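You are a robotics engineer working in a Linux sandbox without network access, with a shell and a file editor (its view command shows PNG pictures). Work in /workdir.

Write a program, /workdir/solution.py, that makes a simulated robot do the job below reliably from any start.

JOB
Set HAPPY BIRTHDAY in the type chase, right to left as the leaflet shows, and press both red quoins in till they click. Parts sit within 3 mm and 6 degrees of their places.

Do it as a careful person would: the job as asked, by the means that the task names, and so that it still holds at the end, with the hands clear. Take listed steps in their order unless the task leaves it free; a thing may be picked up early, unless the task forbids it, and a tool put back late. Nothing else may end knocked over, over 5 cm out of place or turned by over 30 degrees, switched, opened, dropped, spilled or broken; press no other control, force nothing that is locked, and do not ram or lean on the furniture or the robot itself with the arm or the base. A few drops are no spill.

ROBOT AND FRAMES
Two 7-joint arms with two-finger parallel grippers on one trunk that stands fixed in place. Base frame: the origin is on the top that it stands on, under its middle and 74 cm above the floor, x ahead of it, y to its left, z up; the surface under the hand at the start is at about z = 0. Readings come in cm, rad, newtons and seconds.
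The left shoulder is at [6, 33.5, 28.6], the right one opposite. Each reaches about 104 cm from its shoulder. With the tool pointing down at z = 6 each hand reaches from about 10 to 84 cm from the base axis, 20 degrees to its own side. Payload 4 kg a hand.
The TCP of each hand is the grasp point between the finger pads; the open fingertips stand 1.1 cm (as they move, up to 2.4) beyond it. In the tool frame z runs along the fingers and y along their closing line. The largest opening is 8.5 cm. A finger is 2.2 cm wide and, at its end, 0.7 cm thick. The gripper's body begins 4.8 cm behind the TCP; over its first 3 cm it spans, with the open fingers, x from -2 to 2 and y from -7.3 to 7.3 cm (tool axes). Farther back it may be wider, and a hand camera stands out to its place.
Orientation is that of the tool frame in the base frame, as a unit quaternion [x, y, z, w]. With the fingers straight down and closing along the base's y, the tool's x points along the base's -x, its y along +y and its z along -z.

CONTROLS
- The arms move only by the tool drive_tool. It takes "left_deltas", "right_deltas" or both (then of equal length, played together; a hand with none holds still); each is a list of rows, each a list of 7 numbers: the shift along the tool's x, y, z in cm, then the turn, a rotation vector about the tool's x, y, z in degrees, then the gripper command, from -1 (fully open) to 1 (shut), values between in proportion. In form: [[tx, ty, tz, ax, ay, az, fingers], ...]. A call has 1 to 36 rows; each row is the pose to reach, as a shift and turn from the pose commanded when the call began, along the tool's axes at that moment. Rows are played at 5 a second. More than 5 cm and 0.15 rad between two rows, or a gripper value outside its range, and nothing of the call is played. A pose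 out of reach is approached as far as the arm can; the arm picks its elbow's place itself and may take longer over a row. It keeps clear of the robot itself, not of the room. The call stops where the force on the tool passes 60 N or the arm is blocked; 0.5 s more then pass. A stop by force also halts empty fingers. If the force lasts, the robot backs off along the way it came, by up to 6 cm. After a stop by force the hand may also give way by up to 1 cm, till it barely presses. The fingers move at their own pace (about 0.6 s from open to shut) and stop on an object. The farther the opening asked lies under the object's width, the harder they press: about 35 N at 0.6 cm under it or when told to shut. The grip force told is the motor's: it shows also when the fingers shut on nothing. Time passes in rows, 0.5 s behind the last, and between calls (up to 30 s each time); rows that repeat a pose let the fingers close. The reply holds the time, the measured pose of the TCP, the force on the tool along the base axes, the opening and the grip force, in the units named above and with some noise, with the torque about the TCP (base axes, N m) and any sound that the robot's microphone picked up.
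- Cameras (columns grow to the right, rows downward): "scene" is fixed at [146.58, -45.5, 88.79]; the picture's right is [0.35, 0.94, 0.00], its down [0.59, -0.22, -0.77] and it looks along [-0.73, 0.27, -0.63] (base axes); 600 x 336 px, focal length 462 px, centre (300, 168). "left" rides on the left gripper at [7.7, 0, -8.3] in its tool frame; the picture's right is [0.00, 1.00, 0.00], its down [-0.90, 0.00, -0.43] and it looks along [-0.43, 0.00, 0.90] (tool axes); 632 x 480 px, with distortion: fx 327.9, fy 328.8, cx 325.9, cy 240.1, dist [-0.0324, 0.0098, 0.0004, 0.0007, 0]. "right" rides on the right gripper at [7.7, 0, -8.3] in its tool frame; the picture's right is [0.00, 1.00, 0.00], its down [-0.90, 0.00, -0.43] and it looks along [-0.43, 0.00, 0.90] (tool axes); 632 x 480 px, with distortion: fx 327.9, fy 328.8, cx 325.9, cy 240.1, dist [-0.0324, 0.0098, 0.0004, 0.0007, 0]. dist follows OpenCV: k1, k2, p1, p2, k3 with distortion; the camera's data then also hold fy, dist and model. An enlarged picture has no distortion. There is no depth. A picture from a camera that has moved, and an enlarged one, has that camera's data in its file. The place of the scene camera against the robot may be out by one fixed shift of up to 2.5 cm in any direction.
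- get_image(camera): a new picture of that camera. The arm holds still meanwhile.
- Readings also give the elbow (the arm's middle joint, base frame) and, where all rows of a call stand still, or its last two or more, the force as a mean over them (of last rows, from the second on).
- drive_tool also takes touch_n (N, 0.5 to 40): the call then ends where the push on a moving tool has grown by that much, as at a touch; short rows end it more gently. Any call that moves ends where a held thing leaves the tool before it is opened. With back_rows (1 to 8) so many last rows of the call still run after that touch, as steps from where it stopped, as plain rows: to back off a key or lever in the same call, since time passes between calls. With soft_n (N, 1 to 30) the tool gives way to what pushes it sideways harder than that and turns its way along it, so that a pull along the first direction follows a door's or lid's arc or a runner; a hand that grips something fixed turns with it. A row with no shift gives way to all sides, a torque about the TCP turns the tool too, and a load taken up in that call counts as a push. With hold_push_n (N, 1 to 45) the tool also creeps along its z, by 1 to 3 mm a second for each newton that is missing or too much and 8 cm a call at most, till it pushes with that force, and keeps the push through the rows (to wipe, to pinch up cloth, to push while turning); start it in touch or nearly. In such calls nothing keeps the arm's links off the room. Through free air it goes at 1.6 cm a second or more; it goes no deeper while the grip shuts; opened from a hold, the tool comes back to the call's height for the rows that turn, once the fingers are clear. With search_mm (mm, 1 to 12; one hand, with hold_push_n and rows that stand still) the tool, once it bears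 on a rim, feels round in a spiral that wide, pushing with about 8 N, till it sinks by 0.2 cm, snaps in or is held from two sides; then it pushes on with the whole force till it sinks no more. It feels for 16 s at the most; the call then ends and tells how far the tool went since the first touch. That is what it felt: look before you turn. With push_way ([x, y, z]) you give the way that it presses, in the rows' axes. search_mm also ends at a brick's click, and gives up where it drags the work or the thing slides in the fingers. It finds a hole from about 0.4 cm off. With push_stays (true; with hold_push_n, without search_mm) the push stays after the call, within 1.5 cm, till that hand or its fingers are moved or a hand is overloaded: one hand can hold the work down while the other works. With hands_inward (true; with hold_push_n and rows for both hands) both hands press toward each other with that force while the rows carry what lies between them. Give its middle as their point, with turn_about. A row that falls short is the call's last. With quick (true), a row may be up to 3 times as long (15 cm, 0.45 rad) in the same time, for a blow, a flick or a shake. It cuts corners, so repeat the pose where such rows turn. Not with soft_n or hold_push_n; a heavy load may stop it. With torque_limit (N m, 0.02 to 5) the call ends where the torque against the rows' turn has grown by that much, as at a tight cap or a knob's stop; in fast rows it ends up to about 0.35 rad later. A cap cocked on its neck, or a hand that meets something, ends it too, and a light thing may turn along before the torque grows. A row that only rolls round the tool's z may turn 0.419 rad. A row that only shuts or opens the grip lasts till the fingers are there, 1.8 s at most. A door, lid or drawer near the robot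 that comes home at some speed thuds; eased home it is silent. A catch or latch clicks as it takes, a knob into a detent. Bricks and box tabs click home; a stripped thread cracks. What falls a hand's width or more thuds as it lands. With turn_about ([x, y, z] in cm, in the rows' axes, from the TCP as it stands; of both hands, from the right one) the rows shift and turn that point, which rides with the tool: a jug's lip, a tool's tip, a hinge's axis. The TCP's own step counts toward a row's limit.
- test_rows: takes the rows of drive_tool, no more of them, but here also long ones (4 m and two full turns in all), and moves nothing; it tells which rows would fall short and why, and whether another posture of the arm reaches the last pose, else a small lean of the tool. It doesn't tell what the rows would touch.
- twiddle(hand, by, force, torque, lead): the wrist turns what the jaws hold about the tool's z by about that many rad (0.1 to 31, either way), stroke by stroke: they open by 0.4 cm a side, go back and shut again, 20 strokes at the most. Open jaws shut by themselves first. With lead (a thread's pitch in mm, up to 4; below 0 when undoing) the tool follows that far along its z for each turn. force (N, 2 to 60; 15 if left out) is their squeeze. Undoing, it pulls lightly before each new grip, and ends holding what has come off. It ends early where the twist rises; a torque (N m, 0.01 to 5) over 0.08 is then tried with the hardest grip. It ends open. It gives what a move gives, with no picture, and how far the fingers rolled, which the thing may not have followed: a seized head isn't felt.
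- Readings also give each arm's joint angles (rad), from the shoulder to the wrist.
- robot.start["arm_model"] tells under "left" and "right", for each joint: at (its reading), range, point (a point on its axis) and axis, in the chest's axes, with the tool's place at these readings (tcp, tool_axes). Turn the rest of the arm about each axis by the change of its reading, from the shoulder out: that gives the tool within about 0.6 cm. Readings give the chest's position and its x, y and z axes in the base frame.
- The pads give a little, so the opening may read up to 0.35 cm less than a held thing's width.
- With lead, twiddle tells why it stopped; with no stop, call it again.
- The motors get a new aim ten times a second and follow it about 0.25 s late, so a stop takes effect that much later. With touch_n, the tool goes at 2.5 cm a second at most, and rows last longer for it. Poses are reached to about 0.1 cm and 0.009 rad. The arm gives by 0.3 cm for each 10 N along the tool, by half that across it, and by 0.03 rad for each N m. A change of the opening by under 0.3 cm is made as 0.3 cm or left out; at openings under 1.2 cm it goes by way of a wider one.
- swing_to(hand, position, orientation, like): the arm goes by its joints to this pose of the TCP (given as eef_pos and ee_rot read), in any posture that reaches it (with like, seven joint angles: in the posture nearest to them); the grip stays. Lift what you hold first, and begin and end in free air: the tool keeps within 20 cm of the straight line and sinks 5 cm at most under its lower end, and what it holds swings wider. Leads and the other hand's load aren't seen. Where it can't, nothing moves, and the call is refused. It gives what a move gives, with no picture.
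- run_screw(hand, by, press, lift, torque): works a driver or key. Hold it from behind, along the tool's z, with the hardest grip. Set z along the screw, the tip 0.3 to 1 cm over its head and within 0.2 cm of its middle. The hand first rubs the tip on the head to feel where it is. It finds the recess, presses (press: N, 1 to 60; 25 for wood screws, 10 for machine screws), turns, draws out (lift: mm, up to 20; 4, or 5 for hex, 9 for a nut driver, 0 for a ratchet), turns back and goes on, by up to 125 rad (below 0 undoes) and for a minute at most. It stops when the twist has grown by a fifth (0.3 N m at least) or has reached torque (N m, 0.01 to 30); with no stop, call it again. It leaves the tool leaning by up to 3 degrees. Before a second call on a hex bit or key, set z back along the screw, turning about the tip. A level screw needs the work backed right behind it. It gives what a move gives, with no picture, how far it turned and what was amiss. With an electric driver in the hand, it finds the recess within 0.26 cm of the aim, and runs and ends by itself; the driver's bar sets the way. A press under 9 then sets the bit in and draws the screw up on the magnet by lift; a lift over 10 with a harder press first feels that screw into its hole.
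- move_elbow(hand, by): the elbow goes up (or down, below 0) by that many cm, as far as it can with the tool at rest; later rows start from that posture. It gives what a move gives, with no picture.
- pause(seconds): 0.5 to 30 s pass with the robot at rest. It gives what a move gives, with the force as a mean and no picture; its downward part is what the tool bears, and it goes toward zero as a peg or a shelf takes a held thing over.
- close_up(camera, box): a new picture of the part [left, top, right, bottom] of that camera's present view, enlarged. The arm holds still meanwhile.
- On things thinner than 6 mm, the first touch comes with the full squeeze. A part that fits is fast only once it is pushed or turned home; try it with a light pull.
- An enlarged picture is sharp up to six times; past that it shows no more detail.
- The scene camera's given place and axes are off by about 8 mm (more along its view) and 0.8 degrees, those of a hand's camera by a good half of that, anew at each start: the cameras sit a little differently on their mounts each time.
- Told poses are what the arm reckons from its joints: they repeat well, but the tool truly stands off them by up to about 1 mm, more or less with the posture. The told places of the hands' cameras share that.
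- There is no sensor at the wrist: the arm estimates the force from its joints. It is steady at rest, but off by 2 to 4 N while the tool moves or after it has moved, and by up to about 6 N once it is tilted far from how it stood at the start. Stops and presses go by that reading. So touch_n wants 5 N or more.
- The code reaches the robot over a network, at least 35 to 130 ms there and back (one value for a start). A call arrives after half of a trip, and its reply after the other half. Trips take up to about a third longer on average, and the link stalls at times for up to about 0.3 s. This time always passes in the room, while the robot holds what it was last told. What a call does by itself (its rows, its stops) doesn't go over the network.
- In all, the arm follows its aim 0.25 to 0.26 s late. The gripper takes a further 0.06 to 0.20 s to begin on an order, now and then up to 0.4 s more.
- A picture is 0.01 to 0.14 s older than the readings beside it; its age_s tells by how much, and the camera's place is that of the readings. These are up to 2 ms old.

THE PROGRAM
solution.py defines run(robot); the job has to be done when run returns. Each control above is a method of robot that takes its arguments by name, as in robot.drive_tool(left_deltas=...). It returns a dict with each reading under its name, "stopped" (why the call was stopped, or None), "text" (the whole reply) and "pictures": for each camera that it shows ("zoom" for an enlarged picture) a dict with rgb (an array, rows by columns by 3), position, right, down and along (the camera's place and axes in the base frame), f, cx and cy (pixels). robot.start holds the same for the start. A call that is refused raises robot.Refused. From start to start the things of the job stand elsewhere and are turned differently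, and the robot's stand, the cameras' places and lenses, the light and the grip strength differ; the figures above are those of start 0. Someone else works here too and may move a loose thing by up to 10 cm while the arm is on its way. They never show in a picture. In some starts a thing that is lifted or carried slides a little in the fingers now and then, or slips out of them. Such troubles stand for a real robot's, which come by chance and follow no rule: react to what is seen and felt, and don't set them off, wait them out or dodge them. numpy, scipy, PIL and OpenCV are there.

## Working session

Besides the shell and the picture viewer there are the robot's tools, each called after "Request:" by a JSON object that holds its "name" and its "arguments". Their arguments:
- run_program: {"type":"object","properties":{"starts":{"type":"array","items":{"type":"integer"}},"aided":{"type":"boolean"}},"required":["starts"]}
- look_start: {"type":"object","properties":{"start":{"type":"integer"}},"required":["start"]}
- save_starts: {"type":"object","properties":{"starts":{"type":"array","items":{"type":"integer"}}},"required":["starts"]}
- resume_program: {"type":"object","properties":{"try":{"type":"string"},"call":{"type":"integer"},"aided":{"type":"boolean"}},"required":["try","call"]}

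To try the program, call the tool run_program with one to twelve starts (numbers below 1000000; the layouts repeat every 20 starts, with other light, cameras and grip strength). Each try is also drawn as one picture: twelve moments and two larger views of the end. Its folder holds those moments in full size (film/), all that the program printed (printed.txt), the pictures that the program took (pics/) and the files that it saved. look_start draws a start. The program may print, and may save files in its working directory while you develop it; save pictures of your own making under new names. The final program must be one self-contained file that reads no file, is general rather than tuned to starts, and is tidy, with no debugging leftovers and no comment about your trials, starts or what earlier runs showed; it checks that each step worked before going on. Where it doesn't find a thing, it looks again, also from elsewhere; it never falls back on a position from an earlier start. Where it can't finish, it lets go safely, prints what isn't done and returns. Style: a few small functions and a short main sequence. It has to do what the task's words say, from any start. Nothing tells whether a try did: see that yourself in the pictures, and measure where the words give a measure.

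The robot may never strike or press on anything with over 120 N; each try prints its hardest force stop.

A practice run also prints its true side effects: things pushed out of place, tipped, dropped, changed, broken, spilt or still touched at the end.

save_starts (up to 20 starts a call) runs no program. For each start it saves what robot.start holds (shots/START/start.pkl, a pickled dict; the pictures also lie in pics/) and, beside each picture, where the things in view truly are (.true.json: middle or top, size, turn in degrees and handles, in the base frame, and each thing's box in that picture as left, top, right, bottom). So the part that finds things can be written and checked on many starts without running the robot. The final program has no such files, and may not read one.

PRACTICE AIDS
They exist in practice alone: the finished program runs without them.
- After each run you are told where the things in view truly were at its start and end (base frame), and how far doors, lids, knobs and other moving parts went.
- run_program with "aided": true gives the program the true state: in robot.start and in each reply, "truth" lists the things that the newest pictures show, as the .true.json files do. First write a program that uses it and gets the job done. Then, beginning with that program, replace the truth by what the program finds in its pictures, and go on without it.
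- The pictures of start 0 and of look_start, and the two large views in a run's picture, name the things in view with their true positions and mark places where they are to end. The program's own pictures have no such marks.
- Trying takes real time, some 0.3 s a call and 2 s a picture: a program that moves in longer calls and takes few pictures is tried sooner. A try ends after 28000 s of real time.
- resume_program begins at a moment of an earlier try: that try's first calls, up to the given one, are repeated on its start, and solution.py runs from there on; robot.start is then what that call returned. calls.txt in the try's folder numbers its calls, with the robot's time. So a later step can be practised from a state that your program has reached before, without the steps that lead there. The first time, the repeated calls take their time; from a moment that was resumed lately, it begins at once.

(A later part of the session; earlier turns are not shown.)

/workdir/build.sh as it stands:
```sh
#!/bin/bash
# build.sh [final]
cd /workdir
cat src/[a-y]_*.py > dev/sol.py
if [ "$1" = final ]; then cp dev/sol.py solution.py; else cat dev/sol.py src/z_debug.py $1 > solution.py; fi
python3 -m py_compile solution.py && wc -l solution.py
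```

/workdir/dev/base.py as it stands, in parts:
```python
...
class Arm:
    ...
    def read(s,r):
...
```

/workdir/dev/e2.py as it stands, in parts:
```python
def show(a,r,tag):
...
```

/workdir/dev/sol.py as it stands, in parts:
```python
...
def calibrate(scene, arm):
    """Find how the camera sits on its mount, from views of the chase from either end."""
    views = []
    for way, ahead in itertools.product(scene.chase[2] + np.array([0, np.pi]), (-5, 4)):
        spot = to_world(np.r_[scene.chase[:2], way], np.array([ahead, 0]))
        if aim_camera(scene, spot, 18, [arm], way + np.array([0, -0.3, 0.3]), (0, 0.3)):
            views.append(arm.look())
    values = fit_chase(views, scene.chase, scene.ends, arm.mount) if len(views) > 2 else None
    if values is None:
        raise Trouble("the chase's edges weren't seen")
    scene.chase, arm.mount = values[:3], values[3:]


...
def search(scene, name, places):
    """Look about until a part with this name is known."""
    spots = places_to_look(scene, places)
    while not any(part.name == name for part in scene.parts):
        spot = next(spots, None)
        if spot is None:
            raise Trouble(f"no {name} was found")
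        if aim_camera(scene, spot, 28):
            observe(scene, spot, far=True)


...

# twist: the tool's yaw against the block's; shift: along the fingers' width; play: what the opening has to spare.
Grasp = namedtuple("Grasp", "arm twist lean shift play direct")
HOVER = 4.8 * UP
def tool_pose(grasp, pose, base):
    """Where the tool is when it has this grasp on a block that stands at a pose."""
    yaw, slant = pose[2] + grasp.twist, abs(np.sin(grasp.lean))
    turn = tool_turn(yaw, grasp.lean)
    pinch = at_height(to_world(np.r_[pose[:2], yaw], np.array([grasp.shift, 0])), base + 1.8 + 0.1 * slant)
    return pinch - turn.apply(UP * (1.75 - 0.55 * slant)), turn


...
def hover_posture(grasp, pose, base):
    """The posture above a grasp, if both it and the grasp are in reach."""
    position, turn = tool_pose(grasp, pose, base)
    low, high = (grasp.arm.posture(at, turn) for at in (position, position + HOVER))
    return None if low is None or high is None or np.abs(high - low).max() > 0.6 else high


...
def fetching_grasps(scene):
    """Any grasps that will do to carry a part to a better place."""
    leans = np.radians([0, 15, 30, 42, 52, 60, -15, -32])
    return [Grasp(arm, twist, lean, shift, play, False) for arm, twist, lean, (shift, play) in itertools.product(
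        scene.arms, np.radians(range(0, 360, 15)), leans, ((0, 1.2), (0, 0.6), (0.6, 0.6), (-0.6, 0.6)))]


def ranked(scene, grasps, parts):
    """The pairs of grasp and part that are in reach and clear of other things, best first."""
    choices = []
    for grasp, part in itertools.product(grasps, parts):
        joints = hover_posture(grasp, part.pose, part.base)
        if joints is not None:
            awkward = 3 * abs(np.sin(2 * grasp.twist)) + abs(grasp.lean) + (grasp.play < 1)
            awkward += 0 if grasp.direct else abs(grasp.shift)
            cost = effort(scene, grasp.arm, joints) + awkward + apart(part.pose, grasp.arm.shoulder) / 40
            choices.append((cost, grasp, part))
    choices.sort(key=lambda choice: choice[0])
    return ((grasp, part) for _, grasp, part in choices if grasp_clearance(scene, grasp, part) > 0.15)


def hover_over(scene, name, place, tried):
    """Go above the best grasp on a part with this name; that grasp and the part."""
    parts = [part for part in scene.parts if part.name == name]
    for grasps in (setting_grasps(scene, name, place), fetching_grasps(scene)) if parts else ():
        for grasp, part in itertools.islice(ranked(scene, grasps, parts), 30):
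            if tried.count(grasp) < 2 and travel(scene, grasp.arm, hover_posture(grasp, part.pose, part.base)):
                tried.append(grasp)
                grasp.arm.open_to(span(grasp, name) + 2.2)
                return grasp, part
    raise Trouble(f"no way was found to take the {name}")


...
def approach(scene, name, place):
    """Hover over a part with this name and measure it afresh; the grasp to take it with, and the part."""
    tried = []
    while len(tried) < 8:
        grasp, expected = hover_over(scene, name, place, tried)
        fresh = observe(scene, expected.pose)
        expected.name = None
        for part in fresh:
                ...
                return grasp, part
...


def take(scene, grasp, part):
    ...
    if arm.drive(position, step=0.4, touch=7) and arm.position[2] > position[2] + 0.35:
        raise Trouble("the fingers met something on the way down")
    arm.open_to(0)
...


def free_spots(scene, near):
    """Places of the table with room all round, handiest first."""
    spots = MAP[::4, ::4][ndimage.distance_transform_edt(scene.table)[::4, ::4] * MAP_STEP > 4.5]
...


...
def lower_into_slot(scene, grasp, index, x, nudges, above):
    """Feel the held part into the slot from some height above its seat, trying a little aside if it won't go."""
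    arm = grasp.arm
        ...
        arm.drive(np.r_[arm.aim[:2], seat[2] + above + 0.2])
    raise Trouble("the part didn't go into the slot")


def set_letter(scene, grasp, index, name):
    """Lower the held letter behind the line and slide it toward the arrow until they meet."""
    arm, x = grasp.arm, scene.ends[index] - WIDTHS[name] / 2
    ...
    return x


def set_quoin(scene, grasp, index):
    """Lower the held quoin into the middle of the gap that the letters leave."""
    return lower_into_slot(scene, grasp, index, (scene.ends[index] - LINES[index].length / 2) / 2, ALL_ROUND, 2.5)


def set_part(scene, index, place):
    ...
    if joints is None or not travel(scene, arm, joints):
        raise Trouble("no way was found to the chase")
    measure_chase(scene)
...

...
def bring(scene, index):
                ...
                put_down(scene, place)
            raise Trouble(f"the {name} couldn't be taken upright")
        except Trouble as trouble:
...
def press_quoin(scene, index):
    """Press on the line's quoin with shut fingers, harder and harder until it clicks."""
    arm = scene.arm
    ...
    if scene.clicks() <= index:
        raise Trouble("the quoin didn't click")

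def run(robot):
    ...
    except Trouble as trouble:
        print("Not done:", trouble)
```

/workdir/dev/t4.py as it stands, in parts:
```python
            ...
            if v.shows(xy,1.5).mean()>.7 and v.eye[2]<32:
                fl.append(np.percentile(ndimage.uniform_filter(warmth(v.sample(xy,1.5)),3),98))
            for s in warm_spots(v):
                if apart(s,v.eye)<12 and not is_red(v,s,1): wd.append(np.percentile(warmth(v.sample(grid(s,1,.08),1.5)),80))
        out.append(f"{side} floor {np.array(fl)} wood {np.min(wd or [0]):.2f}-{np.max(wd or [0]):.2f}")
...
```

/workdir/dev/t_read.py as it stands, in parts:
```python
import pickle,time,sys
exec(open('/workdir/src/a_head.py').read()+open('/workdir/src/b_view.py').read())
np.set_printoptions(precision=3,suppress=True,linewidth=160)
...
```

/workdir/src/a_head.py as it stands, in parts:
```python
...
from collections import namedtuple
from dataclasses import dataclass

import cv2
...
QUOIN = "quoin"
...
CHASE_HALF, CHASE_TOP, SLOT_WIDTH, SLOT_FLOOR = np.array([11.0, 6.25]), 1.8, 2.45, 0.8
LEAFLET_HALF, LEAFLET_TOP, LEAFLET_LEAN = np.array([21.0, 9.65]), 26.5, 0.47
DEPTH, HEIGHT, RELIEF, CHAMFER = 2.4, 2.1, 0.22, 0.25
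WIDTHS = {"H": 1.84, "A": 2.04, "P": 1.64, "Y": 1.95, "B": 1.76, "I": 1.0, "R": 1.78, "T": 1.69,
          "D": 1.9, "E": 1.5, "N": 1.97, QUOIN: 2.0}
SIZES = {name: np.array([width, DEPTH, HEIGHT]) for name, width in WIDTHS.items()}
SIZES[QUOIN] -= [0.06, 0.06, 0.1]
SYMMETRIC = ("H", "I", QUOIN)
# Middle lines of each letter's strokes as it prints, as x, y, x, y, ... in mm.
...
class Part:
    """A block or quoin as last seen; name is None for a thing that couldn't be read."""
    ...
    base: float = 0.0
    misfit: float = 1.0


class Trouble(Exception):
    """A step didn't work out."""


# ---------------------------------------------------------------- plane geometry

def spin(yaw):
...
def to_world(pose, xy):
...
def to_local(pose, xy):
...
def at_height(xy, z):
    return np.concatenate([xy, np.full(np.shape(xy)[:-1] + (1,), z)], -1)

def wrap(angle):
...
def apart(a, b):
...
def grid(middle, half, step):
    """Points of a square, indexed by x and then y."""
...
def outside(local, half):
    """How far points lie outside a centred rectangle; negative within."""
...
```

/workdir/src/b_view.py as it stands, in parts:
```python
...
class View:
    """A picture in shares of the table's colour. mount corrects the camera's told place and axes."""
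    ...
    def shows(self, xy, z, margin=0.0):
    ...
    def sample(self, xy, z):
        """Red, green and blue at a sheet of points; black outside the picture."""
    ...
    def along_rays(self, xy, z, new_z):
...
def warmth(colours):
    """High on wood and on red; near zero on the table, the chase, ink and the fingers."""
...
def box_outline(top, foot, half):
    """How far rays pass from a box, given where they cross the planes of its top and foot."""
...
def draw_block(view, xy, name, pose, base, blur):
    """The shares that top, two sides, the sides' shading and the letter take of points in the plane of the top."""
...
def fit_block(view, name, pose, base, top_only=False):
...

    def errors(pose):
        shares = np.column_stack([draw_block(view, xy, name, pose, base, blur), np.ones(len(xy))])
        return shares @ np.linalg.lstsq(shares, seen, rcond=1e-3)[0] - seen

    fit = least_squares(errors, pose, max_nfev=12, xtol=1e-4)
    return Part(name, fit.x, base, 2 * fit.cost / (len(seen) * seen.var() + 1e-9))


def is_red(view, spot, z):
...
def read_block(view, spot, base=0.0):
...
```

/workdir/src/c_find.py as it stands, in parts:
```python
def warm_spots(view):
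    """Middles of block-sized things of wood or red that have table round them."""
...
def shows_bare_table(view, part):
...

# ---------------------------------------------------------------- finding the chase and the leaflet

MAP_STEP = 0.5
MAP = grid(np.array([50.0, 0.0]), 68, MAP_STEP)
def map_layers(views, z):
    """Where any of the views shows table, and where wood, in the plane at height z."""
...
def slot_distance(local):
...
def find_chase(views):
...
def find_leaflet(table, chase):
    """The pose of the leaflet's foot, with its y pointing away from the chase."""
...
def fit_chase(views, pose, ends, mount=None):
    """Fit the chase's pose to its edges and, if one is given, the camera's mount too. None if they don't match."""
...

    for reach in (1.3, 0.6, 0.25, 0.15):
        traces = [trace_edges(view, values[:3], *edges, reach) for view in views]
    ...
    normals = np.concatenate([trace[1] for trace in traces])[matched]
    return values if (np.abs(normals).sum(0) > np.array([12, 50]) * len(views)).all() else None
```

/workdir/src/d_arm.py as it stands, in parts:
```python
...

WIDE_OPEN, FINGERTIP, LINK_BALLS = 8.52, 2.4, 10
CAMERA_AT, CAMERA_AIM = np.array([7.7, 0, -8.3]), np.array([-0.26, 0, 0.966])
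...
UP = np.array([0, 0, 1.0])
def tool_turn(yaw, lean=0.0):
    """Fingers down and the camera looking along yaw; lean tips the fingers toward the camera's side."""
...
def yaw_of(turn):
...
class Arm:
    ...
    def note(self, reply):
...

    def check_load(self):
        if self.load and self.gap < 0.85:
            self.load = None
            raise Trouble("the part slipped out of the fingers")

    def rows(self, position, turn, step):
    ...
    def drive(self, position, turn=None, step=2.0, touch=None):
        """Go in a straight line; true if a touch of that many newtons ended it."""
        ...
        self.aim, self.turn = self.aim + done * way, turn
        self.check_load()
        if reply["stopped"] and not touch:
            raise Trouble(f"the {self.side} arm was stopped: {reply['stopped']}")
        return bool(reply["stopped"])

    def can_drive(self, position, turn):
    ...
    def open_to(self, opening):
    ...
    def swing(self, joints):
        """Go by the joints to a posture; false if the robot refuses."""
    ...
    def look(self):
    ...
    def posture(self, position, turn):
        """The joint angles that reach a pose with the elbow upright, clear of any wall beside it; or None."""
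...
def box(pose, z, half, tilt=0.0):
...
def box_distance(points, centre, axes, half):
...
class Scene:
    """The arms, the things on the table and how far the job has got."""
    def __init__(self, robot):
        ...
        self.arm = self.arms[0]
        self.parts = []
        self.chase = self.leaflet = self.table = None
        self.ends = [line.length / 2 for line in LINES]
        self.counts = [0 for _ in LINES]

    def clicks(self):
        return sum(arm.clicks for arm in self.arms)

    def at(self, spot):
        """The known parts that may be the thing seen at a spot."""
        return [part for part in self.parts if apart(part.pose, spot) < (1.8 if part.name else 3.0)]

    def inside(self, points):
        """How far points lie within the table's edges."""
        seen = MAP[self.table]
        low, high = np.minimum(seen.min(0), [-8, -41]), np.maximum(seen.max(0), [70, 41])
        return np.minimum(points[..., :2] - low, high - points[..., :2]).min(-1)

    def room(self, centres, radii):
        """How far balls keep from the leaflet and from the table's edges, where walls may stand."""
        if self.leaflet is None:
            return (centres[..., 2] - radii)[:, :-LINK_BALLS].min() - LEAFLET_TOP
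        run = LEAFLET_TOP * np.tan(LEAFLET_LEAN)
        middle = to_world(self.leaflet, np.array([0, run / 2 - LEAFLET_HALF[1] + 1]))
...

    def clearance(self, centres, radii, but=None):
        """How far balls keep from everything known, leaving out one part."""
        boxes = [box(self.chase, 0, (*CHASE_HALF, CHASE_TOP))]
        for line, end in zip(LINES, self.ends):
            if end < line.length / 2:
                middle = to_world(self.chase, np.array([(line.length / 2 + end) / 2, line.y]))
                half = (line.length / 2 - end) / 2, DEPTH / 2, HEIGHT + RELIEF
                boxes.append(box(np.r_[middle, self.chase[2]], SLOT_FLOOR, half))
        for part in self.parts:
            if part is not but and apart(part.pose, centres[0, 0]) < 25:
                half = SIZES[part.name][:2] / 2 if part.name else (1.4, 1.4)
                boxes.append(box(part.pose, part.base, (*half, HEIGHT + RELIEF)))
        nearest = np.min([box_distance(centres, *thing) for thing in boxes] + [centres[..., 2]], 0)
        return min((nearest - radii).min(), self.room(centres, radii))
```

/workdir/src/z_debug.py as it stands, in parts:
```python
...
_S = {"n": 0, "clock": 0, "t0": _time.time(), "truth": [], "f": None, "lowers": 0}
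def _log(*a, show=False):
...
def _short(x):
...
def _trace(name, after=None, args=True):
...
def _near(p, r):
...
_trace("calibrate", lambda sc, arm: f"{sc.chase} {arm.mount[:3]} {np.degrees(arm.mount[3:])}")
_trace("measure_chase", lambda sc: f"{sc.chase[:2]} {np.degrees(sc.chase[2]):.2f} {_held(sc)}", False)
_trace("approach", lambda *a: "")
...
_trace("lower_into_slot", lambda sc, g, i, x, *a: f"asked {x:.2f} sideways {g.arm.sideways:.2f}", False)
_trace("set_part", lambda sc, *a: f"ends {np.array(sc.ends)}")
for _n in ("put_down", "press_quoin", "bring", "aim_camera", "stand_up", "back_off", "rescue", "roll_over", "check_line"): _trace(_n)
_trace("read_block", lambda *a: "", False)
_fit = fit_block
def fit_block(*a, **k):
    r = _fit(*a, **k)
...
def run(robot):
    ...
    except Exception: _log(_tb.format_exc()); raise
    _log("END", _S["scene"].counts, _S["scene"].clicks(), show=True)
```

```bash
cd /workdir && sed -e 's/uniform_filter(warmth(v.sample(xy,1.5)),3)/uniform_filter(v.sample(xy,1.5)[0],3)/' -e 's/np.percentile(warmth(v.sample(grid(s,1,.08),1.5)),80)/np.percentile(v.sample(grid(s,1,.08),1.5)[0],80)/' dev/t4.py > dev/t5.py && python3 dev/t5.py
```

```text
018_start1 left floor [0.76 0.69 0.75] wood 1.15-1.15 right floor [0.68 0.63 0.73 0.81 0.73] wood 1.00-1.35
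018_start11 left floor [0.78 0.71 0.76 0.82 0.82] wood 1.03-1.22 right floor [0.75 0.73 0.72 0.76 0.62 0.68] wood 0.84-1.12
018_start16 left floor [0.71 0.67 0.71 0.77] wood 0.74-0.97 right floor [0.67 0.7  0.75 0.79 0.8 ] wood 1.28-1.36
018_start19 right floor [0.73 0.73 0.73 0.74 0.75] wood 0.95-1.11 left floor [0.69 0.66 0.71 0.73 0.7  0.71] wood 0.75-1.15
018_start2 left floor [0.72 0.71 0.78 0.84 0.83] wood 0.85-1.36 right floor [0.75 0.66 0.75 0.85] wood 0.82-1.51
018_start3 left floor [0.74 0.67 0.77 0.82 0.77] wood 0.86-1.33 right floor [0.75 0.67 0.74 0.85 0.61] wood 0.78-1.27
018_start5 right floor [0.73 0.72 0.69 0.76 0.75] wood 0.82-1.17 left floor [0.73 0.65 0.7  0.79] wood 1.02-1.21
018_start9 left floor [0.74 0.75 0.78 0.61] wood 0.94-0.98 right floor [0.76 0.67 0.73 0.79] wood 0.87-1.28
019_start0 left floor [0.74 0.67 0.76 0.79] wood 1.07-1.17 right floor [0.76 0.67 0.72 0.8  0.81 0.65] wood 0.91-1.30
019_start10 left floor [0.74 0.69 0.78 0.8  0.78] wood 0.87-1.19 right floor [0.74 0.65 0.75 0.85 0.86] wood 1.03-1.19
019_start12 left floor [0.75 0.66 0.76] wood 0.93-1.11 right floor [0.73 0.64 0.74 0.82] wood 0.73-1.06
019_start13 right floor [0.75 0.76 0.7  0.75 0.77] wood 1.01-1.04 left floor [0.74 0.7  0.71 0.81] wood 1.00-1.13
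019_start14 left floor [0.72 0.71 0.77 0.78 0.77] wood 0.87-1.10 right floor [0.75 0.65 0.75 0.83] wood 0.79-1.32
019_start15 left floor [0.74 0.65 0.76 0.71] wood 0.91-1.10 right floor [0.77 0.64 0.7  0.78 0.7  0.69] wood 0.69-1.08
019_start16 left floor [0.71 0.66 0.71 0.78] wood 0.70-0.94 right floor [0.67 0.71 0.75 0.79 0.8 ] wood 1.27-1.31
019_start17 left floor [0.7  0.68 0.76 0.85 0.82] wood 0.56-1.19 right floor [0.75 0.65 0.73 0.85 0.83 0.76] wood 0.72-1.21
019_start4 right floor [0.74 0.7  0.7  0.71 0.62] wood 0.93-1.27 left floor [0.73 0.68 0.73 0.81 0.62 0.65] wood 0.91-1.20
019_start6 left floor [0.74 0.65 0.76 0.78] wood 0.90-1.21 right floor [0.77 0.65 0.71 0.77 0.77 0.71] wood 0.90-1.32
019_start7 left floor [0.71 0.68 0.75 0.78 0.74] wood 0.92-1.12 right floor [0.73 0.63 0.72 0.79 0.78 0.7 ] wood 0.66-1.06
019_start8 left floor [0.75 0.66 0.76 0.8  0.78] wood 0.92-1.19 right floor [0.77 0.64 0.69 0.85 0.61 0.78] wood 0.82-1.45
```

```bash
cd /workdir && python3 - <<'E'
def edit(p, *pairs):
    s=open(p).read()
    for a,b in pairs:
        assert s.count(a)==1,(p,a,s.count(a))
        s=s.replace(a,b)
    open(p,'w').write(s)
edit('src/a_head.py',
('from dataclasses import dataclass\n','from dataclasses import dataclass, replace\n'),
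('SYMMETRIC = ("H", "I", QUOIN)','SYMMETRIC = ("I", QUOIN)'),
('''    misfit: float = 1.0

''','''    misfit: float = 1.0
    half: np.ndarray = None

    def __post_init__(self):
        if self.half is None:
            self.half = SIZES[self.name][:2] / 2 if self.name else np.array([1.4, 1.4])

'''))
edit('src/b_view.py',
('''np.full(np.shape(xy)[:-1] + (1,), z)''','''XX''') if False else ('''    def errors(pose):
        shares = np.column_stack([draw_block(view, xy, name, pose, base, blur), np.ones(len(xy))])
        return shares @ np.linalg.lstsq(shares, seen, rcond=1e-3)[0] - seen

    fit = least_squares(errors, pose, max_nfev=12, xtol=1e-4)
    return Part(name, fit.x, base, 2 * fit.cost / (len(seen) * seen.var() + 1e-9))
''','''    def paint(pose):
        shares = np.column_stack([draw_block(view, xy, name, pose, base, blur), np.ones(len(xy))])
        colours = np.linalg.lstsq(shares, seen, rcond=1e-3)[0]
        return shares @ colours - seen, colours[:-1] + colours[-1]

    fit = least_squares(lambda pose: paint(pose)[0], pose, max_nfev=12, xtol=1e-4)
    face, *_, ink = paint(fit.x)[1]
    misfit = 2 * fit.cost / (len(seen) * seen.var() + 1e-9)
    return Part(name, fit.x, base, misfit if name == QUOIN or ink < face / 2 else 1.0)
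'''))
s=open('src/a_head.py').read()
s=s.replace("np.concatenate([xy, np.full(np.shape(xy)[:-1] + (1,), z)], -1)","np.concatenate([xy, np.full(np.shape(xy)[:-1], z)[..., None]], -1)")
open('src/a_head.py','w').write(s)
edit('src/c_find.py',
('''

# ---------------------------------------------------------------- finding the chase''','''

def hides(view, xy, z, part):
    """Which points of the plane at height z a part covers in the view."""
    top, foot = (to_local(part.pose, view.along_rays(xy, z, part.base + up)) for up in (HEIGHT + RELIEF, 0))
    return box_outline(top, foot, part.half) < 0.15


def outlines(view, chase, middle, known):
    """Footprints of the block-sized things of wood or red near a place, leaving out the known parts."""
    step, base = 0.08, CHASE_TOP * (outside(to_local(chase, middle[:2]), CHASE_HALF) < 0)
    xy, z = grid(middle, 14, step), base + HEIGHT / 2
    in_slot = slot_distance(to_local(chase, view.along_rays(xy, z, CHASE_TOP))) < 0.2
    warm = ndimage.gaussian_filter(warmth(view.sample(xy, z)), 1) > np.where(in_slot, 0.3, 0.16)
    mask = np.uint8(warm & ~np.any([hides(view, xy, z, part) for part in known] + [0 * warm], 0))
    for operation in (cv2.MORPH_CLOSE, cv2.MORPH_OPEN):
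        mask = cv2.morphologyEx(mask, operation, cv2.getStructuringElement(cv2.MORPH_ELLIPSE, (9, 9)))
    for contour in cv2.findContours(mask.T.copy(), cv2.RETR_EXTERNAL, cv2.CHAIN_APPROX_NONE)[0]:
        centre, sides, angle = cv2.minAreaRect(contour)
        if cv2.contourArea(contour) * step ** 2 > 1.2 and max(sides) * step < 6:
            pose = np.r_[xy[0, 0] + np.multiply(centre, step), np.radians(angle)]
            yield Part(None, pose, base, half=np.multiply(sides, step / 2))


def wood_on_side(view, part, way):
    """The share of bare wood on the side of a lying block that faces a way."""
    out, wide = np.roll(part.half, round((way - part.pose[2]) / (np.pi / 2)))
    across, z = np.meshgrid(np.linspace(-0.6, 0.6, 25) * wide, np.linspace(0.45, 1.3, 18))
    xy = to_world(np.r_[part.pose[:2], way], np.stack([np.full_like(across, out), across], -1))
    red, _, blue = ndimage.gaussian_filter(view.sample(xy, z), (0, 1, 1))
    return np.mean(red > 1.35 * blue)


# ---------------------------------------------------------------- finding the chase'''),
('''    for reach in (1.3, 0.6, 0.25, 0.15):''','''    for reach in (0.6, 0.25, 0.15) if mount is None else (1.3, 0.6, 0.25, 0.15):'''),
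('''    return values if (np.abs(normals).sum(0) > np.array([12, 50]) * len(views)).all() else None
''','''    at_ends, at_sides = np.abs(normals).sum(0) / len(views)
    if at_ends < 6:
        values[:2] = to_world(pose, to_local(pose, values[:2]) * [0, 1])
    return values if at_sides > 50 else None
'''))
edit('src/d_arm.py',
('''    def check_load(self):
        if self.load and self.gap < 0.85:
            self.load = None
            raise Trouble("the part slipped out of the fingers")
''','''    def check(self, stopped, expected=False):
        if self.load and (self.gap < EMPTY_GAP or "left the tool" in (stopped or "")):
            self.load = None
            raise Trouble("the part slipped out of the fingers")
        if stopped and not expected:
            raise Trouble(f"the {self.side} arm was stopped: {stopped}")
'''),
('''        self.check_load()
        if reply["stopped"] and not touch:
            raise Trouble(f"the {self.side} arm was stopped: {reply['stopped']}")
''','''        self.check(reply["stopped"], expected=bool(touch))
'''),
('''        self.check_load()
        if reply["stopped"]:
            raise Trouble(f"the {self.side} arm was stopped: {reply['stopped']}")
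''','''        self.check(reply["stopped"])
'''),
('WIDE_OPEN, FINGERTIP, LINK_BALLS = 8.52, 2.4, 10','WIDE_OPEN, EMPTY_GAP, FINGERTIP, LINK_BALLS = 8.52, 0.6, 2.4, 10'),
('''        self.parts = []
        self.chase = self.leaflet = self.table = None
        self.ends = [line.length / 2 for line in LINES]
        self.counts = [0 for _ in LINES]
''','''        self.chase = self.leaflet = self.table = None
        self.parts, self.tried = [], []
        self.lines = [[] for _ in LINES]

    def in_line(self, index, x, dy=0.0):
        return np.r_[to_world(self.chase, np.array([x, LINES[index].y + dy])), self.chase[2]]

    def set_parts(self):
        return [Part(name, self.in_line(index, x), SLOT_FLOOR)
                for index, line in enumerate(LINES) for name, x in zip(line.names, self.lines[index])]

    def ends(self):
        """How far along the chase the free part of each slot reaches."""
        return [xs[-1] - WIDTHS[line.names[len(xs) - 1]] / 2 if xs else line.length / 2
                for line, xs in zip(LINES, self.lines)]

    def next_part(self):
        """The line that is being set, the name of its next part, and where along the chase that is to stand."""
        index = next(index for index, line in enumerate(LINES) if len(self.lines[index]) < len(line.names))
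        name = LINES[index].names[len(self.lines[index])]
        return index, name, self.ends()[index] - WIDTHS[name] / 2
'''),
('''    def clearance(self, centres, radii, but=None):
        """How far balls keep from everything known, leaving out one part."""
        boxes = [box(self.chase, 0, (*CHASE_HALF, CHASE_TOP))]
        for line, end in zip(LINES, self.ends):
            if end < line.length / 2:
                middle = to_world(self.chase, np.array([(line.length / 2 + end) / 2, line.y]))
                half = (line.length / 2 - end) / 2, DEPTH / 2, HEIGHT + RELIEF
                boxes.append(box(np.r_[middle, self.chase[2]], SLOT_FLOOR, half))
        for part in self.parts:
            if part is not but and apart(part.pose, centres[0, 0]) < 25:
                half = SIZES[part.name][:2] / 2 if part.name else (1.4, 1.4)
                boxes.append(box(part.pose, part.base, (*half, HEIGHT + RELIEF)))
        nearest = np.min([box_distance(centres, *thing) for thing in boxes] + [centres[..., 2]], 0)
        return min((nearest - radii).min(), self.room(centres, radii))
''','''    def clearance(self, centres, radii, but=None):
        """How far balls keep from the table's top, the chase and the parts, leaving out one part."""
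        boxes = [box(self.chase, 0, (*CHASE_HALF, CHASE_TOP))]
        boxes += [box(part.pose, part.base, (*part.half, HEIGHT + RELIEF)) for part in self.parts + self.set_parts()
                  if part is not but and apart(part.pose, centres[0, 0]) < 25]
        return (np.min([box_distance(centres, *thing) for thing in boxes] + [centres[..., 2]], 0) - radii).min()
'''))
E
cat > src/e_move.py <<'E'


# ---------------------------------------------------------------- getting about

def raised(joints, by, aside=0.0):
    """The posture with the shoulder pitched back and turned aside."""
    return joints + [aside, -by, 0, 0, 0, by if abs(joints[4]) < 0.3 and joints[5] + by < 1.95 else 0, 0]


def way_is_free(scene, arm, postures):
    path = np.concatenate([np.linspace(a, b, 16) for a, b in zip(postures, postures[1:])])
    centres, radii = arm.balls(path, arm.gap, bool(arm.load))
    lowest = (centres[..., 2] - radii).min(1)
    room = min(0.5, scene.room(centres[:1], radii) - 0.1, scene.room(centres[-1:], radii) - 0.1)
    return lowest.min() > min(3.7, lowest[0] - 0.1, lowest[-1] - 0.1) and scene.room(centres, radii) > room


def swing_round(scene, arm, goal):
    """Swing to a posture by the lowest way that is free; false if there is none."""
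    start = arm.joints
    ways = [[]] + [[raised((start + goal) / 2, by, aside)] for by in (0.04, 0.1, 0.2) for aside in (0, -0.25, 0.25)]
    ways += [[raised(start, by), raised(goal, by)] for by in (0.12, 0.3, 0.55)]
    for way in ways:
        if way_is_free(scene, arm, [start, *way, goal]):
            return all(arm.swing(joints) for joints in [*way, goal])
    return False


def park(scene, arm):
    side = np.sign(arm.shoulder[1])
    aside = arm.posture(np.array([38, 28 * side, 44]), tool_turn(0.4 * side))
    if not arm.parked and not swing_round(scene, arm, aside):
        raise Trouble(f"the {arm.side} arm found no way out of the work")
    arm.parked = True


def travel(scene, arm, goal):
    """Make this the working arm and swing it to a posture; false if there is no way."""
    for other in scene.arms:
        if other is not arm:
            park(scene, other)
    scene.arm = arm
    return swing_round(scene, arm, goal)


def effort(scene, arm, joints, spot):
    """What it costs to bring an arm to a posture at a spot."""
    across = max(0, -spot[1] * np.sign(arm.shoulder[1]) - 15)
    return np.abs(joints - arm.joints).max() / 3 + (arm is not scene.arm) + apart(spot, arm.shoulder) / 40 + across / 8


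def aim_camera(scene, spot, distance, arms=None, yaws=np.radians(range(0, 360, 30)), leans=(0.26, 0, 0.6, -0.3, 0.9)):
    """Bring a hand's camera to look at a spot of the table, the first leans preferred; false if none gets there."""
    choices = []
    for arm, yaw, (rank, lean) in itertools.product(arms or scene.arms, yaws, enumerate(leans)):
        turn = tool_turn(yaw, lean)
        joints = arm.posture(at_height(spot[:2], 1.0) - turn.apply(CAMERA_AT + distance * CAMERA_AIM), turn)
        if joints is not None:
            balls = arm.balls(joints, WIDE_OPEN)
            if min(scene.clearance(*balls), scene.room(*balls)) > 2:
                choices.append((effort(scene, arm, joints, spot) + rank * 0.6, arm, joints))
    choices.sort(key=lambda choice: choice[0])
    if not any(travel(scene, arm, joints) for _, arm, joints in choices[:20]):
        return False
    scene.arm.open_to(WIDE_OPEN)
    return True


# ---------------------------------------------------------------- looking

FAIR_READING, SURE_READING = 0.2, 0.1


def survey(scene):
    """Find the chase, the table and the leaflet with both hands, from above anything that may stand there."""
    views = []
    for arm in scene.arms:
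        views.append(View(arm.robot.start["pictures"][arm.side], arm.mount))
        arm.drive(np.r_[arm.aim[:2], max(arm.aim[2], LEAFLET_TOP + 7)])
    for count, (x, y, lean) in enumerate(((33, 20, 0.5), (55, 20, 0.0), (46, 14, 0.25), (46, 28, 0.25))):
        for arm in scene.arms:
            side = np.sign(arm.shoulder[1])
            joints = arm.posture(np.array([x, y * side, LEAFLET_TOP + 7]), tool_turn(0.1 * side, lean))
            if joints is not None and swing_round(scene, arm, joints):
                views.append(arm.look())
        scene.chase = find_chase(views) if count else None
        if scene.chase is not None:
            table = map_layers(views, 0.0)[0]
            pieces, _ = ndimage.label(ndimage.binary_opening(table, iterations=2))
            scene.table = pieces == np.bincount(pieces[pieces > 0]).argmax()
            scene.leaflet = find_leaflet(table, scene.chase)
            for view in views:
                scene.parts += [Part(None, np.r_[spot, 0]) for spot in loose_spots(scene, view) if not scene.at(spot)]
            return
    raise Trouble("the chase wasn't found")


def calibrate(scene, arm):
    """Find how the camera sits on its mount, from views of the chase from either end."""
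    views = []
    for way, ahead in itertools.product(scene.chase[2] + np.array([0, np.pi]), (-5, 4)):
        spot = to_world(np.r_[scene.chase[:2], way], np.array([ahead, 0]))
        if aim_camera(scene, spot, 18, [arm], way + np.array([0, -0.3, 0.3]), (0, 0.3)):
            views.append(arm.look())
    values = fit_chase(views, scene.chase, scene.ends(), arm.mount) if len(views) > 2 else None
    if values is None:
        raise Trouble("the chase's edges weren't seen")
    scene.chase, arm.mount = values[:3], values[3:]


def measure_chase(scene, view):
    """Correct the chase's pose by a view of it; false if its edges don't show."""
    pose = fit_chase([view], scene.chase, scene.ends())
    if pose is not None:
        scene.chase = pose
    return pose is not None


def seen_in_slot(view, part):
    """The pose in which the view shows a part that should stand in a slot; None if it isn't there."""
    if part.name == QUOIN:
        return part.pose if is_red(view, part.pose, SLOT_FLOOR + HEIGHT) else None
    seen = fit_block(view, part.name, part.pose, SLOT_FLOOR, top_only=True)
    return seen.pose if seen.misfit < 0.35 and apart(seen.pose, part.pose) < 0.4 else None


def on_table(scene, spot):
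    return scene.inside(spot) > 2.5 and outside(to_local(scene.leaflet, spot[:2]), LEAFLET_HALF) > -1


def loose_spots(scene, view):
    return [spot for spot in warm_spots(view)
            if on_table(scene, spot) and outside(to_local(scene.chase, spot), CHASE_HALF) > -0.5]


def read_spot(arm, view, spot, close_ups):
    """Read the thing at a spot from an enlarged picture, taking one if none shows it yet."""
    close_up = next((picture for picture in close_ups if picture.shows(spot, HEIGHT / 2, margin=3.5)), None)
    if close_up is None:
        close_up = arm.close_up(view, spot)
        close_ups.append(close_up)
    part = read_block(close_up, spot)
    return part if part.misfit < FAIR_READING else Part(None, np.r_[spot, 0])


def is_sure(part):
    return part.name is not None and part.misfit < SURE_READING


def observe(scene, view, focus, far=False):
    """Update the list of loose parts, reading those near the focus and, with far, all that aren't read for sure."""
    close_ups, fresh = [], []
    scene.parts = [part for part in scene.parts if not shows_bare_table(view, part)]
    for spot in sorted(loose_spots(scene, view), key=lambda spot: apart(spot, focus)):
        known = scene.at(spot)
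        named = next((part for part in known if part.name), None)
        wanted = apart(spot, focus) < 6 or far and not any(map(is_sure, known))
        seen = read_spot(scene.arm, view, spot, close_ups) if wanted else Part(None, np.r_[spot, 0])
        if named and named.name == seen.name in SYMMETRIC:
            seen.pose[2] += np.pi * (abs(wrap(seen.pose[2] - named.pose[2])) > np.pi / 2)
        if seen.name or not named:
            scene.parts = [part for part in scene.parts if part not in known]
            fresh.append(seen)
    scene.parts += fresh
    return fresh


def stray_at(scene, spot):
    """Look down on a spot and read what stands about it; a thing that lies there and can't be read, or None."""
    if not aim_camera(scene, spot, 26):
        return None
    view = scene.arm.look()
    scene.parts = [part for part in scene.parts if is_sure(part) or apart(part.pose, spot) > 3]
    observe(scene, view, spot, far=True)
    known = [part for part in scene.parts if part.name] + scene.set_parts()
    if outside(to_local(scene.chase, spot[:2]), CHASE_HALF) < 0 and measure_chase(scene, view):
        known = [part for part in scene.parts if part.name]
        known += [part for part in scene.set_parts() if apart(part.pose, spot) > 9 or seen_in_slot(view, part) is not None]
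    strays = [stray for stray in outlines(view, scene.chase, spot, known) if on_table(scene, stray.pose)]
    for stray in strays:
        scene.parts = [part for part in scene.parts if part.name or apart(part.pose, stray.pose) > 2.5]
    scene.parts += strays
    return next((stray for stray in strays if apart(stray.pose, spot) < 3), None)
E
cat > src/f_job.py <<'E'


# ---------------------------------------------------------------- taking parts

# twist: the tool's yaw against the block's; shift: along the fingers' width; play: what the opening has to spare.
Grasp = namedtuple("Grasp", "arm twist lean shift play direct")
HOVER, TIGHT_ROOM = 4.8 * UP, -1.0


def tool_pose(grasp, pose, base):
    """Where the tool is when it has this grasp on a block that stands at a pose."""
    yaw, slant = pose[2] + grasp.twist, abs(np.sin(grasp.lean))
    turn = tool_turn(yaw, grasp.lean)
    pinch = at_height(to_world(np.r_[pose[:2], yaw], np.array([grasp.shift, 0])), base + 1.8 + 0.1 * slant)
    return pinch - turn.apply(UP * (1.75 - 0.55 * slant)), turn


def span(grasp, part):
    return 2 * np.abs([np.sin(grasp.twist), np.cos(grasp.twist)]) @ part.half


def hover_posture(grasp, pose, base):
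    """The posture above a grasp, if both it and the grasp are in reach."""
    position, turn = tool_pose(grasp, pose, base)
    low, high = (grasp.arm.posture(at, turn) for at in (position, position + HOVER))
    return None if low is None or high is None or np.abs(high - low).max() > 0.6 else high


def is_clear(scene, grasp, part, gap=0.15, room=0.15):
    """Whether the hand, open and shut, keeps this gap from the other things and this room from the leaflet."""
    joints = grasp.arm.posture(*tool_pose(grasp, part.pose, part.base))
    hands = (grasp.arm.balls(joints, span(grasp, part) + play) for play in (grasp.play, -0.2))
    return joints is not None and all(scene.clearance(*hand, but=part) > gap and scene.room(*hand) > room for hand in hands)


def setting_grasps(scene):
    """Upright grasps that reach the next part's place, with the fingers clear of the side that meets the line."""
    index, name, x = scene.next_part()
    back = 1.25 - WIDTHS[name] / 2
    grasps = [Grasp(arm, twist, 0.0, -back * np.cos(twist), play, True)
              for arm, twist, play in itertools.product(scene.arms, (0, np.pi), (1.1, 0.6))]
    return [grasp for grasp in grasps if hover_posture(grasp, scene.in_line(index, x), SLOT_FLOOR) is not None]


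def fetching_grasps(scene):
    """Any grasps that will do to carry a part to a better place."""
    twists, leans = np.radians(range(0, 360, 15)), np.radians([0, 15, 30, 42, 52, 60, -15, -32])
    holds = (0, 1.2), (0, 0.6), (0.6, 0.6), (-0.6, 0.6), (1.0, 0.6), (-1.0, 0.6)
    return [Grasp(arm, twist, lean, shift, play, False)
            for arm, twist, lean, (shift, play) in itertools.product(scene.arms, twists, leans, holds)]


def ranked(scene, grasps, parts, room=0.15):
    """The pairs of grasp and part that are in reach and clear of other things, best first."""
    choices = []
    for grasp, part in itertools.product(grasps, parts):
        joints = hover_posture(grasp, part.pose, part.base)
        if joints is not None:
            awkward = 3 * abs(np.sin(2 * grasp.twist)) + abs(grasp.lean) + (grasp.play < 1) + 1.5 * part.base
            awkward += 0 if grasp.direct else 2 * grasp.shift ** 2
            choices.append((effort(scene, grasp.arm, joints, part.pose) + awkward, grasp, part))
    choices.sort(key=lambda choice: choice[0])
    yield from ((grasp, part) for _, grasp, part in choices if is_clear(scene, grasp, part, room=room))


def hover_over(scene, wished, parts):
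    """Go above a wished grasp on one of the parts, else above any other; that grasp and the part, or None."""
    others = fetching_grasps(scene)
    for grasps, room in ((wished, 0.15), (others, 0.15), (others, TIGHT_ROOM)):
        for grasp, part in itertools.islice(ranked(scene, grasps, parts, room), 40):
            position, turn = tool_pose(grasp, part.pose, part.base)
            trial = np.r_[position, np.cos(2 * yaw_of(turn)), np.sin(2 * yaw_of(turn))]
            fresh = sum(np.linalg.norm(trial - earlier) < 0.6 for earlier in scene.tried) < 2
            if fresh and travel(scene, grasp.arm, hover_posture(grasp, part.pose, part.base)):
                scene.tried.append(trial)
                grasp.arm.open_to(span(grasp, part) + 2.2)
                return grasp, part
    return None


def can_take(scene, grasp, part):
    arm = grasp.arm
    position, turn = tool_pose(grasp, part.pose, part.base)
    near = apart(position, arm.aim) < 3 and (turn * arm.turn.inv()).magnitude() < 0.3
    return near and is_clear(scene, grasp, part, 0.08, TIGHT_ROOM - 0.3) and arm.can_drive(position, turn)


def approach(scene, name):
    """Hover over a part with this name and measure it afresh; the grasp to take it with, and the part."""
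    for _ in range(8):
        choice = hover_over(scene, setting_grasps(scene), [part for part in scene.parts if part.name == name])
        if choice is None:
            break
        grasp, expected = choice
        fresh = observe(scene, grasp.arm.look(), expected.pose)
        expected.name = None
        for part in fresh:
            if part.name == name and can_take(scene, grasp, part):
                return grasp, part
    raise Trouble(f"no way was found to take the {name}")


def take(scene, grasp, part):
    arm, opening = grasp.arm, span(grasp, part) + grasp.play
    position, turn = tool_pose(grasp, part.pose, part.base)
    arm.open_to(opening)
    arm.drive(position + 2 * UP, turn)
    if arm.drive(position, step=0.4, touch=7) and arm.position[2] > position[2] + 0.35:
        raise Trouble("the fingers met something on the way down")
    arm.open_to(0)
    if arm.gap < EMPTY_GAP or grasp.direct and abs(arm.gap - DEPTH) > 0.07:
        arm.open_to(opening)
        raise Trouble("the part wasn't gripped squarely")
    arm.load = grasp, part
    scene.parts = [other for other in scene.parts if other is not part]
    arm.drive(position + HOVER)


def are_free(scene, spots, margin):
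    """Which spots keep a margin from the chase and from the loose parts."""
    gaps = [outside(to_local(scene.chase, spots), CHASE_HALF)] + [apart(spots, part.pose) - 1.5 for part in scene.parts]
    return np.min(gaps, 0) > margin


def free_spots(scene):
    """Places of the table with room all round, handiest first."""
    spots = MAP[::4, ::4][ndimage.distance_transform_edt(scene.table)[::4, ::4] * MAP_STEP > 4.5]
    spots = spots[are_free(scene, spots, 4.5)]
    handy = np.abs(apart(spots, scene.arm.shoulder) - 50) < 17
    return spots[np.argsort(apart(spots, scene.arm.position) + 0.5 * apart(spots, scene.chase) + 100 * ~handy)]


def put_down(scene):
    """Put the held part on a free spot; if it has been read, on one from which it can go straight into the chase."""
    arm, setting = scene.arm, setting_grasps(scene)
    grasp, part = arm.load
    for spot, twist in itertools.product(free_spots(scene)[:60], (0, -0.4, 0.4, -0.9, 0.9, -1.6, 1.6, -2.4, 2.4)):
        moved = replace(part, pose=np.r_[spot, yaw_of(arm.turn) - grasp.twist + twist], base=0.0, misfit=1.0)
        joints = hover_posture(grasp, moved.pose, 0.0)
        if joints is None or not is_clear(scene, grasp, moved) or part.name and not any(ranked(scene, setting, [moved])):
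            continue
        if not travel(scene, arm, joints):
            continue
        position, _ = tool_pose(grasp, moved.pose, 0.0)
        arm.drive(position + 3 * UP)
        touched = arm.drive(position - (0.1 if part.name else 1.0) * UP, step=0.4, touch=6)
        if not touched or arm.position[2] < position[2] + 1.8:
            arm.open_to(arm.gap + 1.4)
            scene.parts.append(moved)
            scene.tried = []
        arm.drive(position + HOVER)
        if not arm.load:
            return moved
    raise Trouble("no place was found to put the part down")


# ---------------------------------------------------------------- putting right what lies astray

def inked_side(scene, stray):
    """The twist toward the side of a lying block that shows the least bare wood."""
    wood = {}
    for twist in np.arange(4) * np.pi / 2:
        way = stray.pose[2] + twist
        aimed = any(aim_camera(scene, stray.pose, 22, yaws=[yaw], leans=[lean])
                    for yaw, lean in ((way, -0.45), (way + np.pi, 1.0)))
        wood[twist] = wood_on_side(scene.arm.look(), stray, way) if aimed else 0.85
    return min(wood, key=wood.get)


def rolling_grasps(scene, stray):
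    """Leaning grasps on a lying block that bring its letter up when they lean a quarter turn the other way."""
    twist = inked_side(scene, stray)
    shift = np.abs([np.cos(twist), np.sin(twist)]) @ stray.half - 0.45
    return [Grasp(arm, twist + back, np.radians(lean), shift * np.cos(back), 1.2, False)
            for arm, (back, lean) in itertools.product(scene.arms, ((0, -30), (np.pi, 60)))]


def inspect(scene, spot):
    """Look at a spot. Carry what lies astray there to a free place, and roll it over until it can be read."""
    for _ in range(7):
        stray = stray_at(scene, spot)
        if stray is None or sum(apart(trial, stray.pose) < 3 for trial in scene.tried) > 4:
            return
        scene.parts.remove(stray)
        rolling = rolling_grasps(scene, stray) if are_free(scene, stray.pose[:2], 3) else []
        heights = (0.8, 2.15) if stray.base else (-0.7, -0.3, 0.0, 0.8)
        choice = hover_over(scene, rolling, [replace(stray, base=base) for base in heights])
        if choice is None:
            return scene.parts.append(stray)
        grasp, part = choice
        take(scene, grasp, part)
        if grasp in rolling:
            grasp.arm.load = grasp._replace(lean=grasp.lean - np.sign(grasp.lean) * np.pi / 2), part
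        spot = put_down(scene).pose


def take_stock(scene, places):
    """Inspect the given places, and then every thing that isn't read for sure."""
    for spot in places:
        inspect(scene, spot)
    visited = []
    while doubtful := [part.pose for part in scene.parts
                       if not is_sure(part) and all(apart(part.pose, spot) > 2 for spot in visited)]:
        visited.append(min(doubtful, key=lambda pose: apart(pose, scene.arm.position)))
        inspect(scene, visited[-1])


def search(scene, name):
    """Look over the whole table until a part with this name is known."""
    spots = MAP[::40, ::40][scene.table[::40, ::40]]
    spots = sorted(spots[(scene.inside(spots) > 8) & (spots[:, 0] > 10)], key=lambda spot: -apart(spot, scene.chase))
    while not any(part.name == name for part in scene.parts):
        if not spots:
            raise Trouble(f"no {name} was found")
        take_stock(scene, [spots.pop()])


# ---------------------------------------------------------------- setting parts

SIDEWAYS = [(0, dy) for dy in (0, 0.1, -0.1, 0.2, -0.2, 0.05, -0.05, 0.3, -0.3)]
ALL_ROUND = sorted(itertools.product((0, -0.15, 0.15, -0.3, 0.3), (0, 0.1, -0.1)), key=np.linalg.norm)


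def lower_into_slot(scene, grasp, index, x, nudges, above):
    """Feel the held part into the slot from some height above its seat, trying a little aside if it won't go."""
    arm = grasp.arm
    for dx, dy in nudges:
        seat, turn = tool_pose(grasp, scene.in_line(index, x + dx, arm.sideways + dy), SLOT_FLOOR)
        arm.drive(seat + (above + 0.2) * UP, turn)
        arm.drive(seat + above * UP + np.r_[(seat - arm.position)[:2], 0])
        arm.drive(np.r_[arm.aim[:2], seat[2] - 0.5], step=0.25, touch=7)
        if arm.position[2] < seat[2] + 0.65:
            arm.sideways += dy + spin(scene.chase[2])[:, 1] @ (arm.position - seat)[:2] / 2
            return x + dx
        arm.drive(np.r_[arm.aim[:2], seat[2] + above + 0.2])
    raise Trouble("the part didn't go into the slot")


def set_letter(scene, grasp, index, x):
    """Lower the held letter behind the line and slide it toward the arrow until they meet."""
    arm = grasp.arm
    lower_into_slot(scene, grasp, index, x - 0.7, SIDEWAYS, 1.5)
    goal, _ = tool_pose(grasp, scene.in_line(index, x + 1.3), 0.0)
    way = at_height(spin(scene.chase[2])[:, 0], 0.0)
    arm.drive(arm.position + 0.15 * UP)
    arm.drive(arm.aim + way * (way @ (goal - arm.aim)), step=0.1, touch=6)
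    return x


def set_quoin(scene, grasp, index):
    """Lower the held quoin into the middle of the gap that the letters leave."""
    return lower_into_slot(scene, grasp, index, (scene.ends()[index] - LINES[index].length / 2) / 2, ALL_ROUND, 2.5)


def set_part(scene, grasp):
    """Carry the held part to the chase, set it, and see that it stands there."""
    arm, (index, name, x) = grasp.arm, scene.next_part()
    joints = hover_posture(grasp, scene.in_line(index, x), SLOT_FLOOR)
    if joints is None or not travel(scene, arm, joints):
        raise Trouble("no way was found to the chase")
    if not measure_chase(scene, arm.look()):
        raise Trouble("the chase's edges weren't seen")
    x = set_quoin(scene, grasp, index) if name == QUOIN else set_letter(scene, grasp, index, x)
    arm.open_to(DEPTH + 1.0)
    arm.drive(arm.aim + HOVER)
    pose = seen_in_slot(arm.look(), Part(name, scene.in_line(index, x)))
    if pose is None:
        raise Trouble(f"the {name} isn't in its place")
    scene.lines[index].append(to_local(scene.chase, pose[:2])[0])
    scene.tried = []


def bring(scene):
    """Find the next part and set it; where it can't be taken upright, carry it to a better place first."""
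    _, name, _ = scene.next_part()
    search(scene, name)
    for _ in range(4):
        grasp, part = approach(scene, name)
        take(scene, grasp, part)
        if grasp.direct:
            return set_part(scene, grasp)
        put_down(scene)
    raise Trouble(f"the {name} couldn't be taken upright")


def press_quoin(scene, index):
    """Press on the line's quoin with shut fingers, harder and harder until it clicks."""
    arm = scene.arm
    for aside in (0.55, 0.85):
        if scene.clicks() > index:
            return
        top = at_height(scene.in_line(index, aside - LINES[index].length / 2)[:2], SLOT_FLOOR + HEIGHT + FINGERTIP)
        arm.open_to(0)
        arm.drive(top + UP)
        arm.drive(top - 0.6 * UP, step=0.25, touch=6)
        while scene.clicks() <= index and np.linalg.norm(arm.force) < 50 and arm.aim[2] > top[2] - 4.5:
            arm.drive(arm.aim - 0.2 * UP)
        arm.drive(top + HOVER)
    if scene.clicks() <= index:
        raise Trouble("the quoin didn't click")


# ---------------------------------------------------------------- the job

def back_off(scene):
    """Rise to a safe height and put down whatever is still held."""
    arm = scene.arm
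    arm.drive(np.r_[arm.aim[:2], max(arm.aim[2], 9.2)])
    if arm.load:
        put_down(scene)


def persist(scene, step, mishaps=10):
    """Do a step. After a mishap, look where it happened and at the chase, put things right and start over."""
    places = []
    for left in range(mishaps, -1, -1):
        try:
            if places:
                back_off(scene)
                take_stock(scene, places)
            return step(scene)
        except Trouble:
            if not left:
                raise
            places = [scene.arm.position, scene.chase]


def run(robot):
    scene = Scene(robot)
    try:
        survey(scene)
        for arm in sorted(scene.arms, key=lambda arm: apart(arm.shoulder, scene.leaflet)):
            calibrate(scene, arm)
        persist(scene, lambda scene: take_stock(scene, []))
        for index, line in enumerate(LINES):
            for _ in line.names:
                persist(scene, bring)
            press_quoin(scene, index)
        for arm in scene.arms:
            park(scene, arm)
    except Trouble as trouble:
        print("Not done:", trouble)
E
python3 - <<'E'
p='/workdir/src/z_debug.py'; s=open(p).read()
s=s.replace('''_trace("measure_chase", lambda sc: f''','''_trace("measure_chase", lambda sc, v: f''')
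s=s.replace("np.array(sc.ends)","np.array(sc.ends())")
s=s.replace('("put_down", "press_quoin", "bring", "aim_camera", "stand_up", "back_off", "rescue", "roll_over", "check_line")','("put_down", "press_quoin", "bring", "aim_camera", "back_off", "inspect", "take_stock")')
s=s.replace('''_trace("read_block", lambda *a: "", False)''','''_trace("read_block", lambda *a: "", False)
_trace("wood_on_side", lambda *a: "", False)
_trace("stray_at", lambda sc, spot: " ".join(_short(p) + str(2 * p.half) for p in sc.parts if not is_sure(p)) + f" TRUE {_near(spot, 4) if _S['truth'] else ''}", False)''')
s=s.replace('_S["scene"].counts','[len(l) for l in _S["scene"].lines]')
open(p,'w').write(s)
E
./build.sh
```

```text
1251 solution.py
```

```bash
cd /workdir
cat > dev/drop.py <<'E'

# ---- practice only: drop parts on purpose
_set_part, _dropped, _P = set_part, set(), 0.55
def set_part(scene, grasp):
    arm = grasp.arm
    if "rng" not in _S: _S["rng"] = np.random.default_rng(int(abs(arm.robot.start["left_eef_pos"][0] * 1000)) + 7)
    rng, key = _S["rng"], tuple(map(len, scene.lines))
    if key in _dropped or (_dropped.add(key) or rng.random() > _P): return _set_part(scene, grasp)
    index, name, x = scene.next_part()
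    travel(scene, arm, hover_posture(grasp, scene.in_line(index, x), SLOT_FLOOR))
    u = rng.random()
    if u < 0.35: xy = arm.aim[:2] + rng.normal(0, 0.6, 2)
    elif u < 0.7: xy = to_world(scene.chase, rng.uniform(-1, 1, 2) * CHASE_HALF)
    else: xy = to_world(scene.chase, rng.uniform(-1, 1, 2) * (CHASE_HALF + 4))
    v = rng.normal(0, 0.8, 2) * (u > 0.2)
    turn = arm.turn * Rot.from_rotvec(rng.normal(0, 1, 3) * [0.1, 0.2, 0.25] * (u > 0.2))
    if not arm.can_drive(np.r_[xy - 3 * v, 9.1], turn): return _set_part(scene, grasp)
    arm.drive(np.r_[xy - 3 * v, 9.1], turn)
    s = arm.turn.inv().apply(np.r_[v, 0])
    rows = [[*(s * k).tolist(), 0, 0, 0, 1 if k < 2 else -0.1] for k in range(1, 7)]
    arm.note(arm.robot.drive_tool(**{arm.side + "_deltas": rows}))
    arm.aim, arm.opening, arm.load = arm.position, 4.7, None
    _log("DROP", name, "at", to_local(scene.chase, xy))
    raise Trouble("the part slipped out of the fingers (on purpose)")
E
./build.sh dev/drop.py
```

```text
1275 solution.py
```

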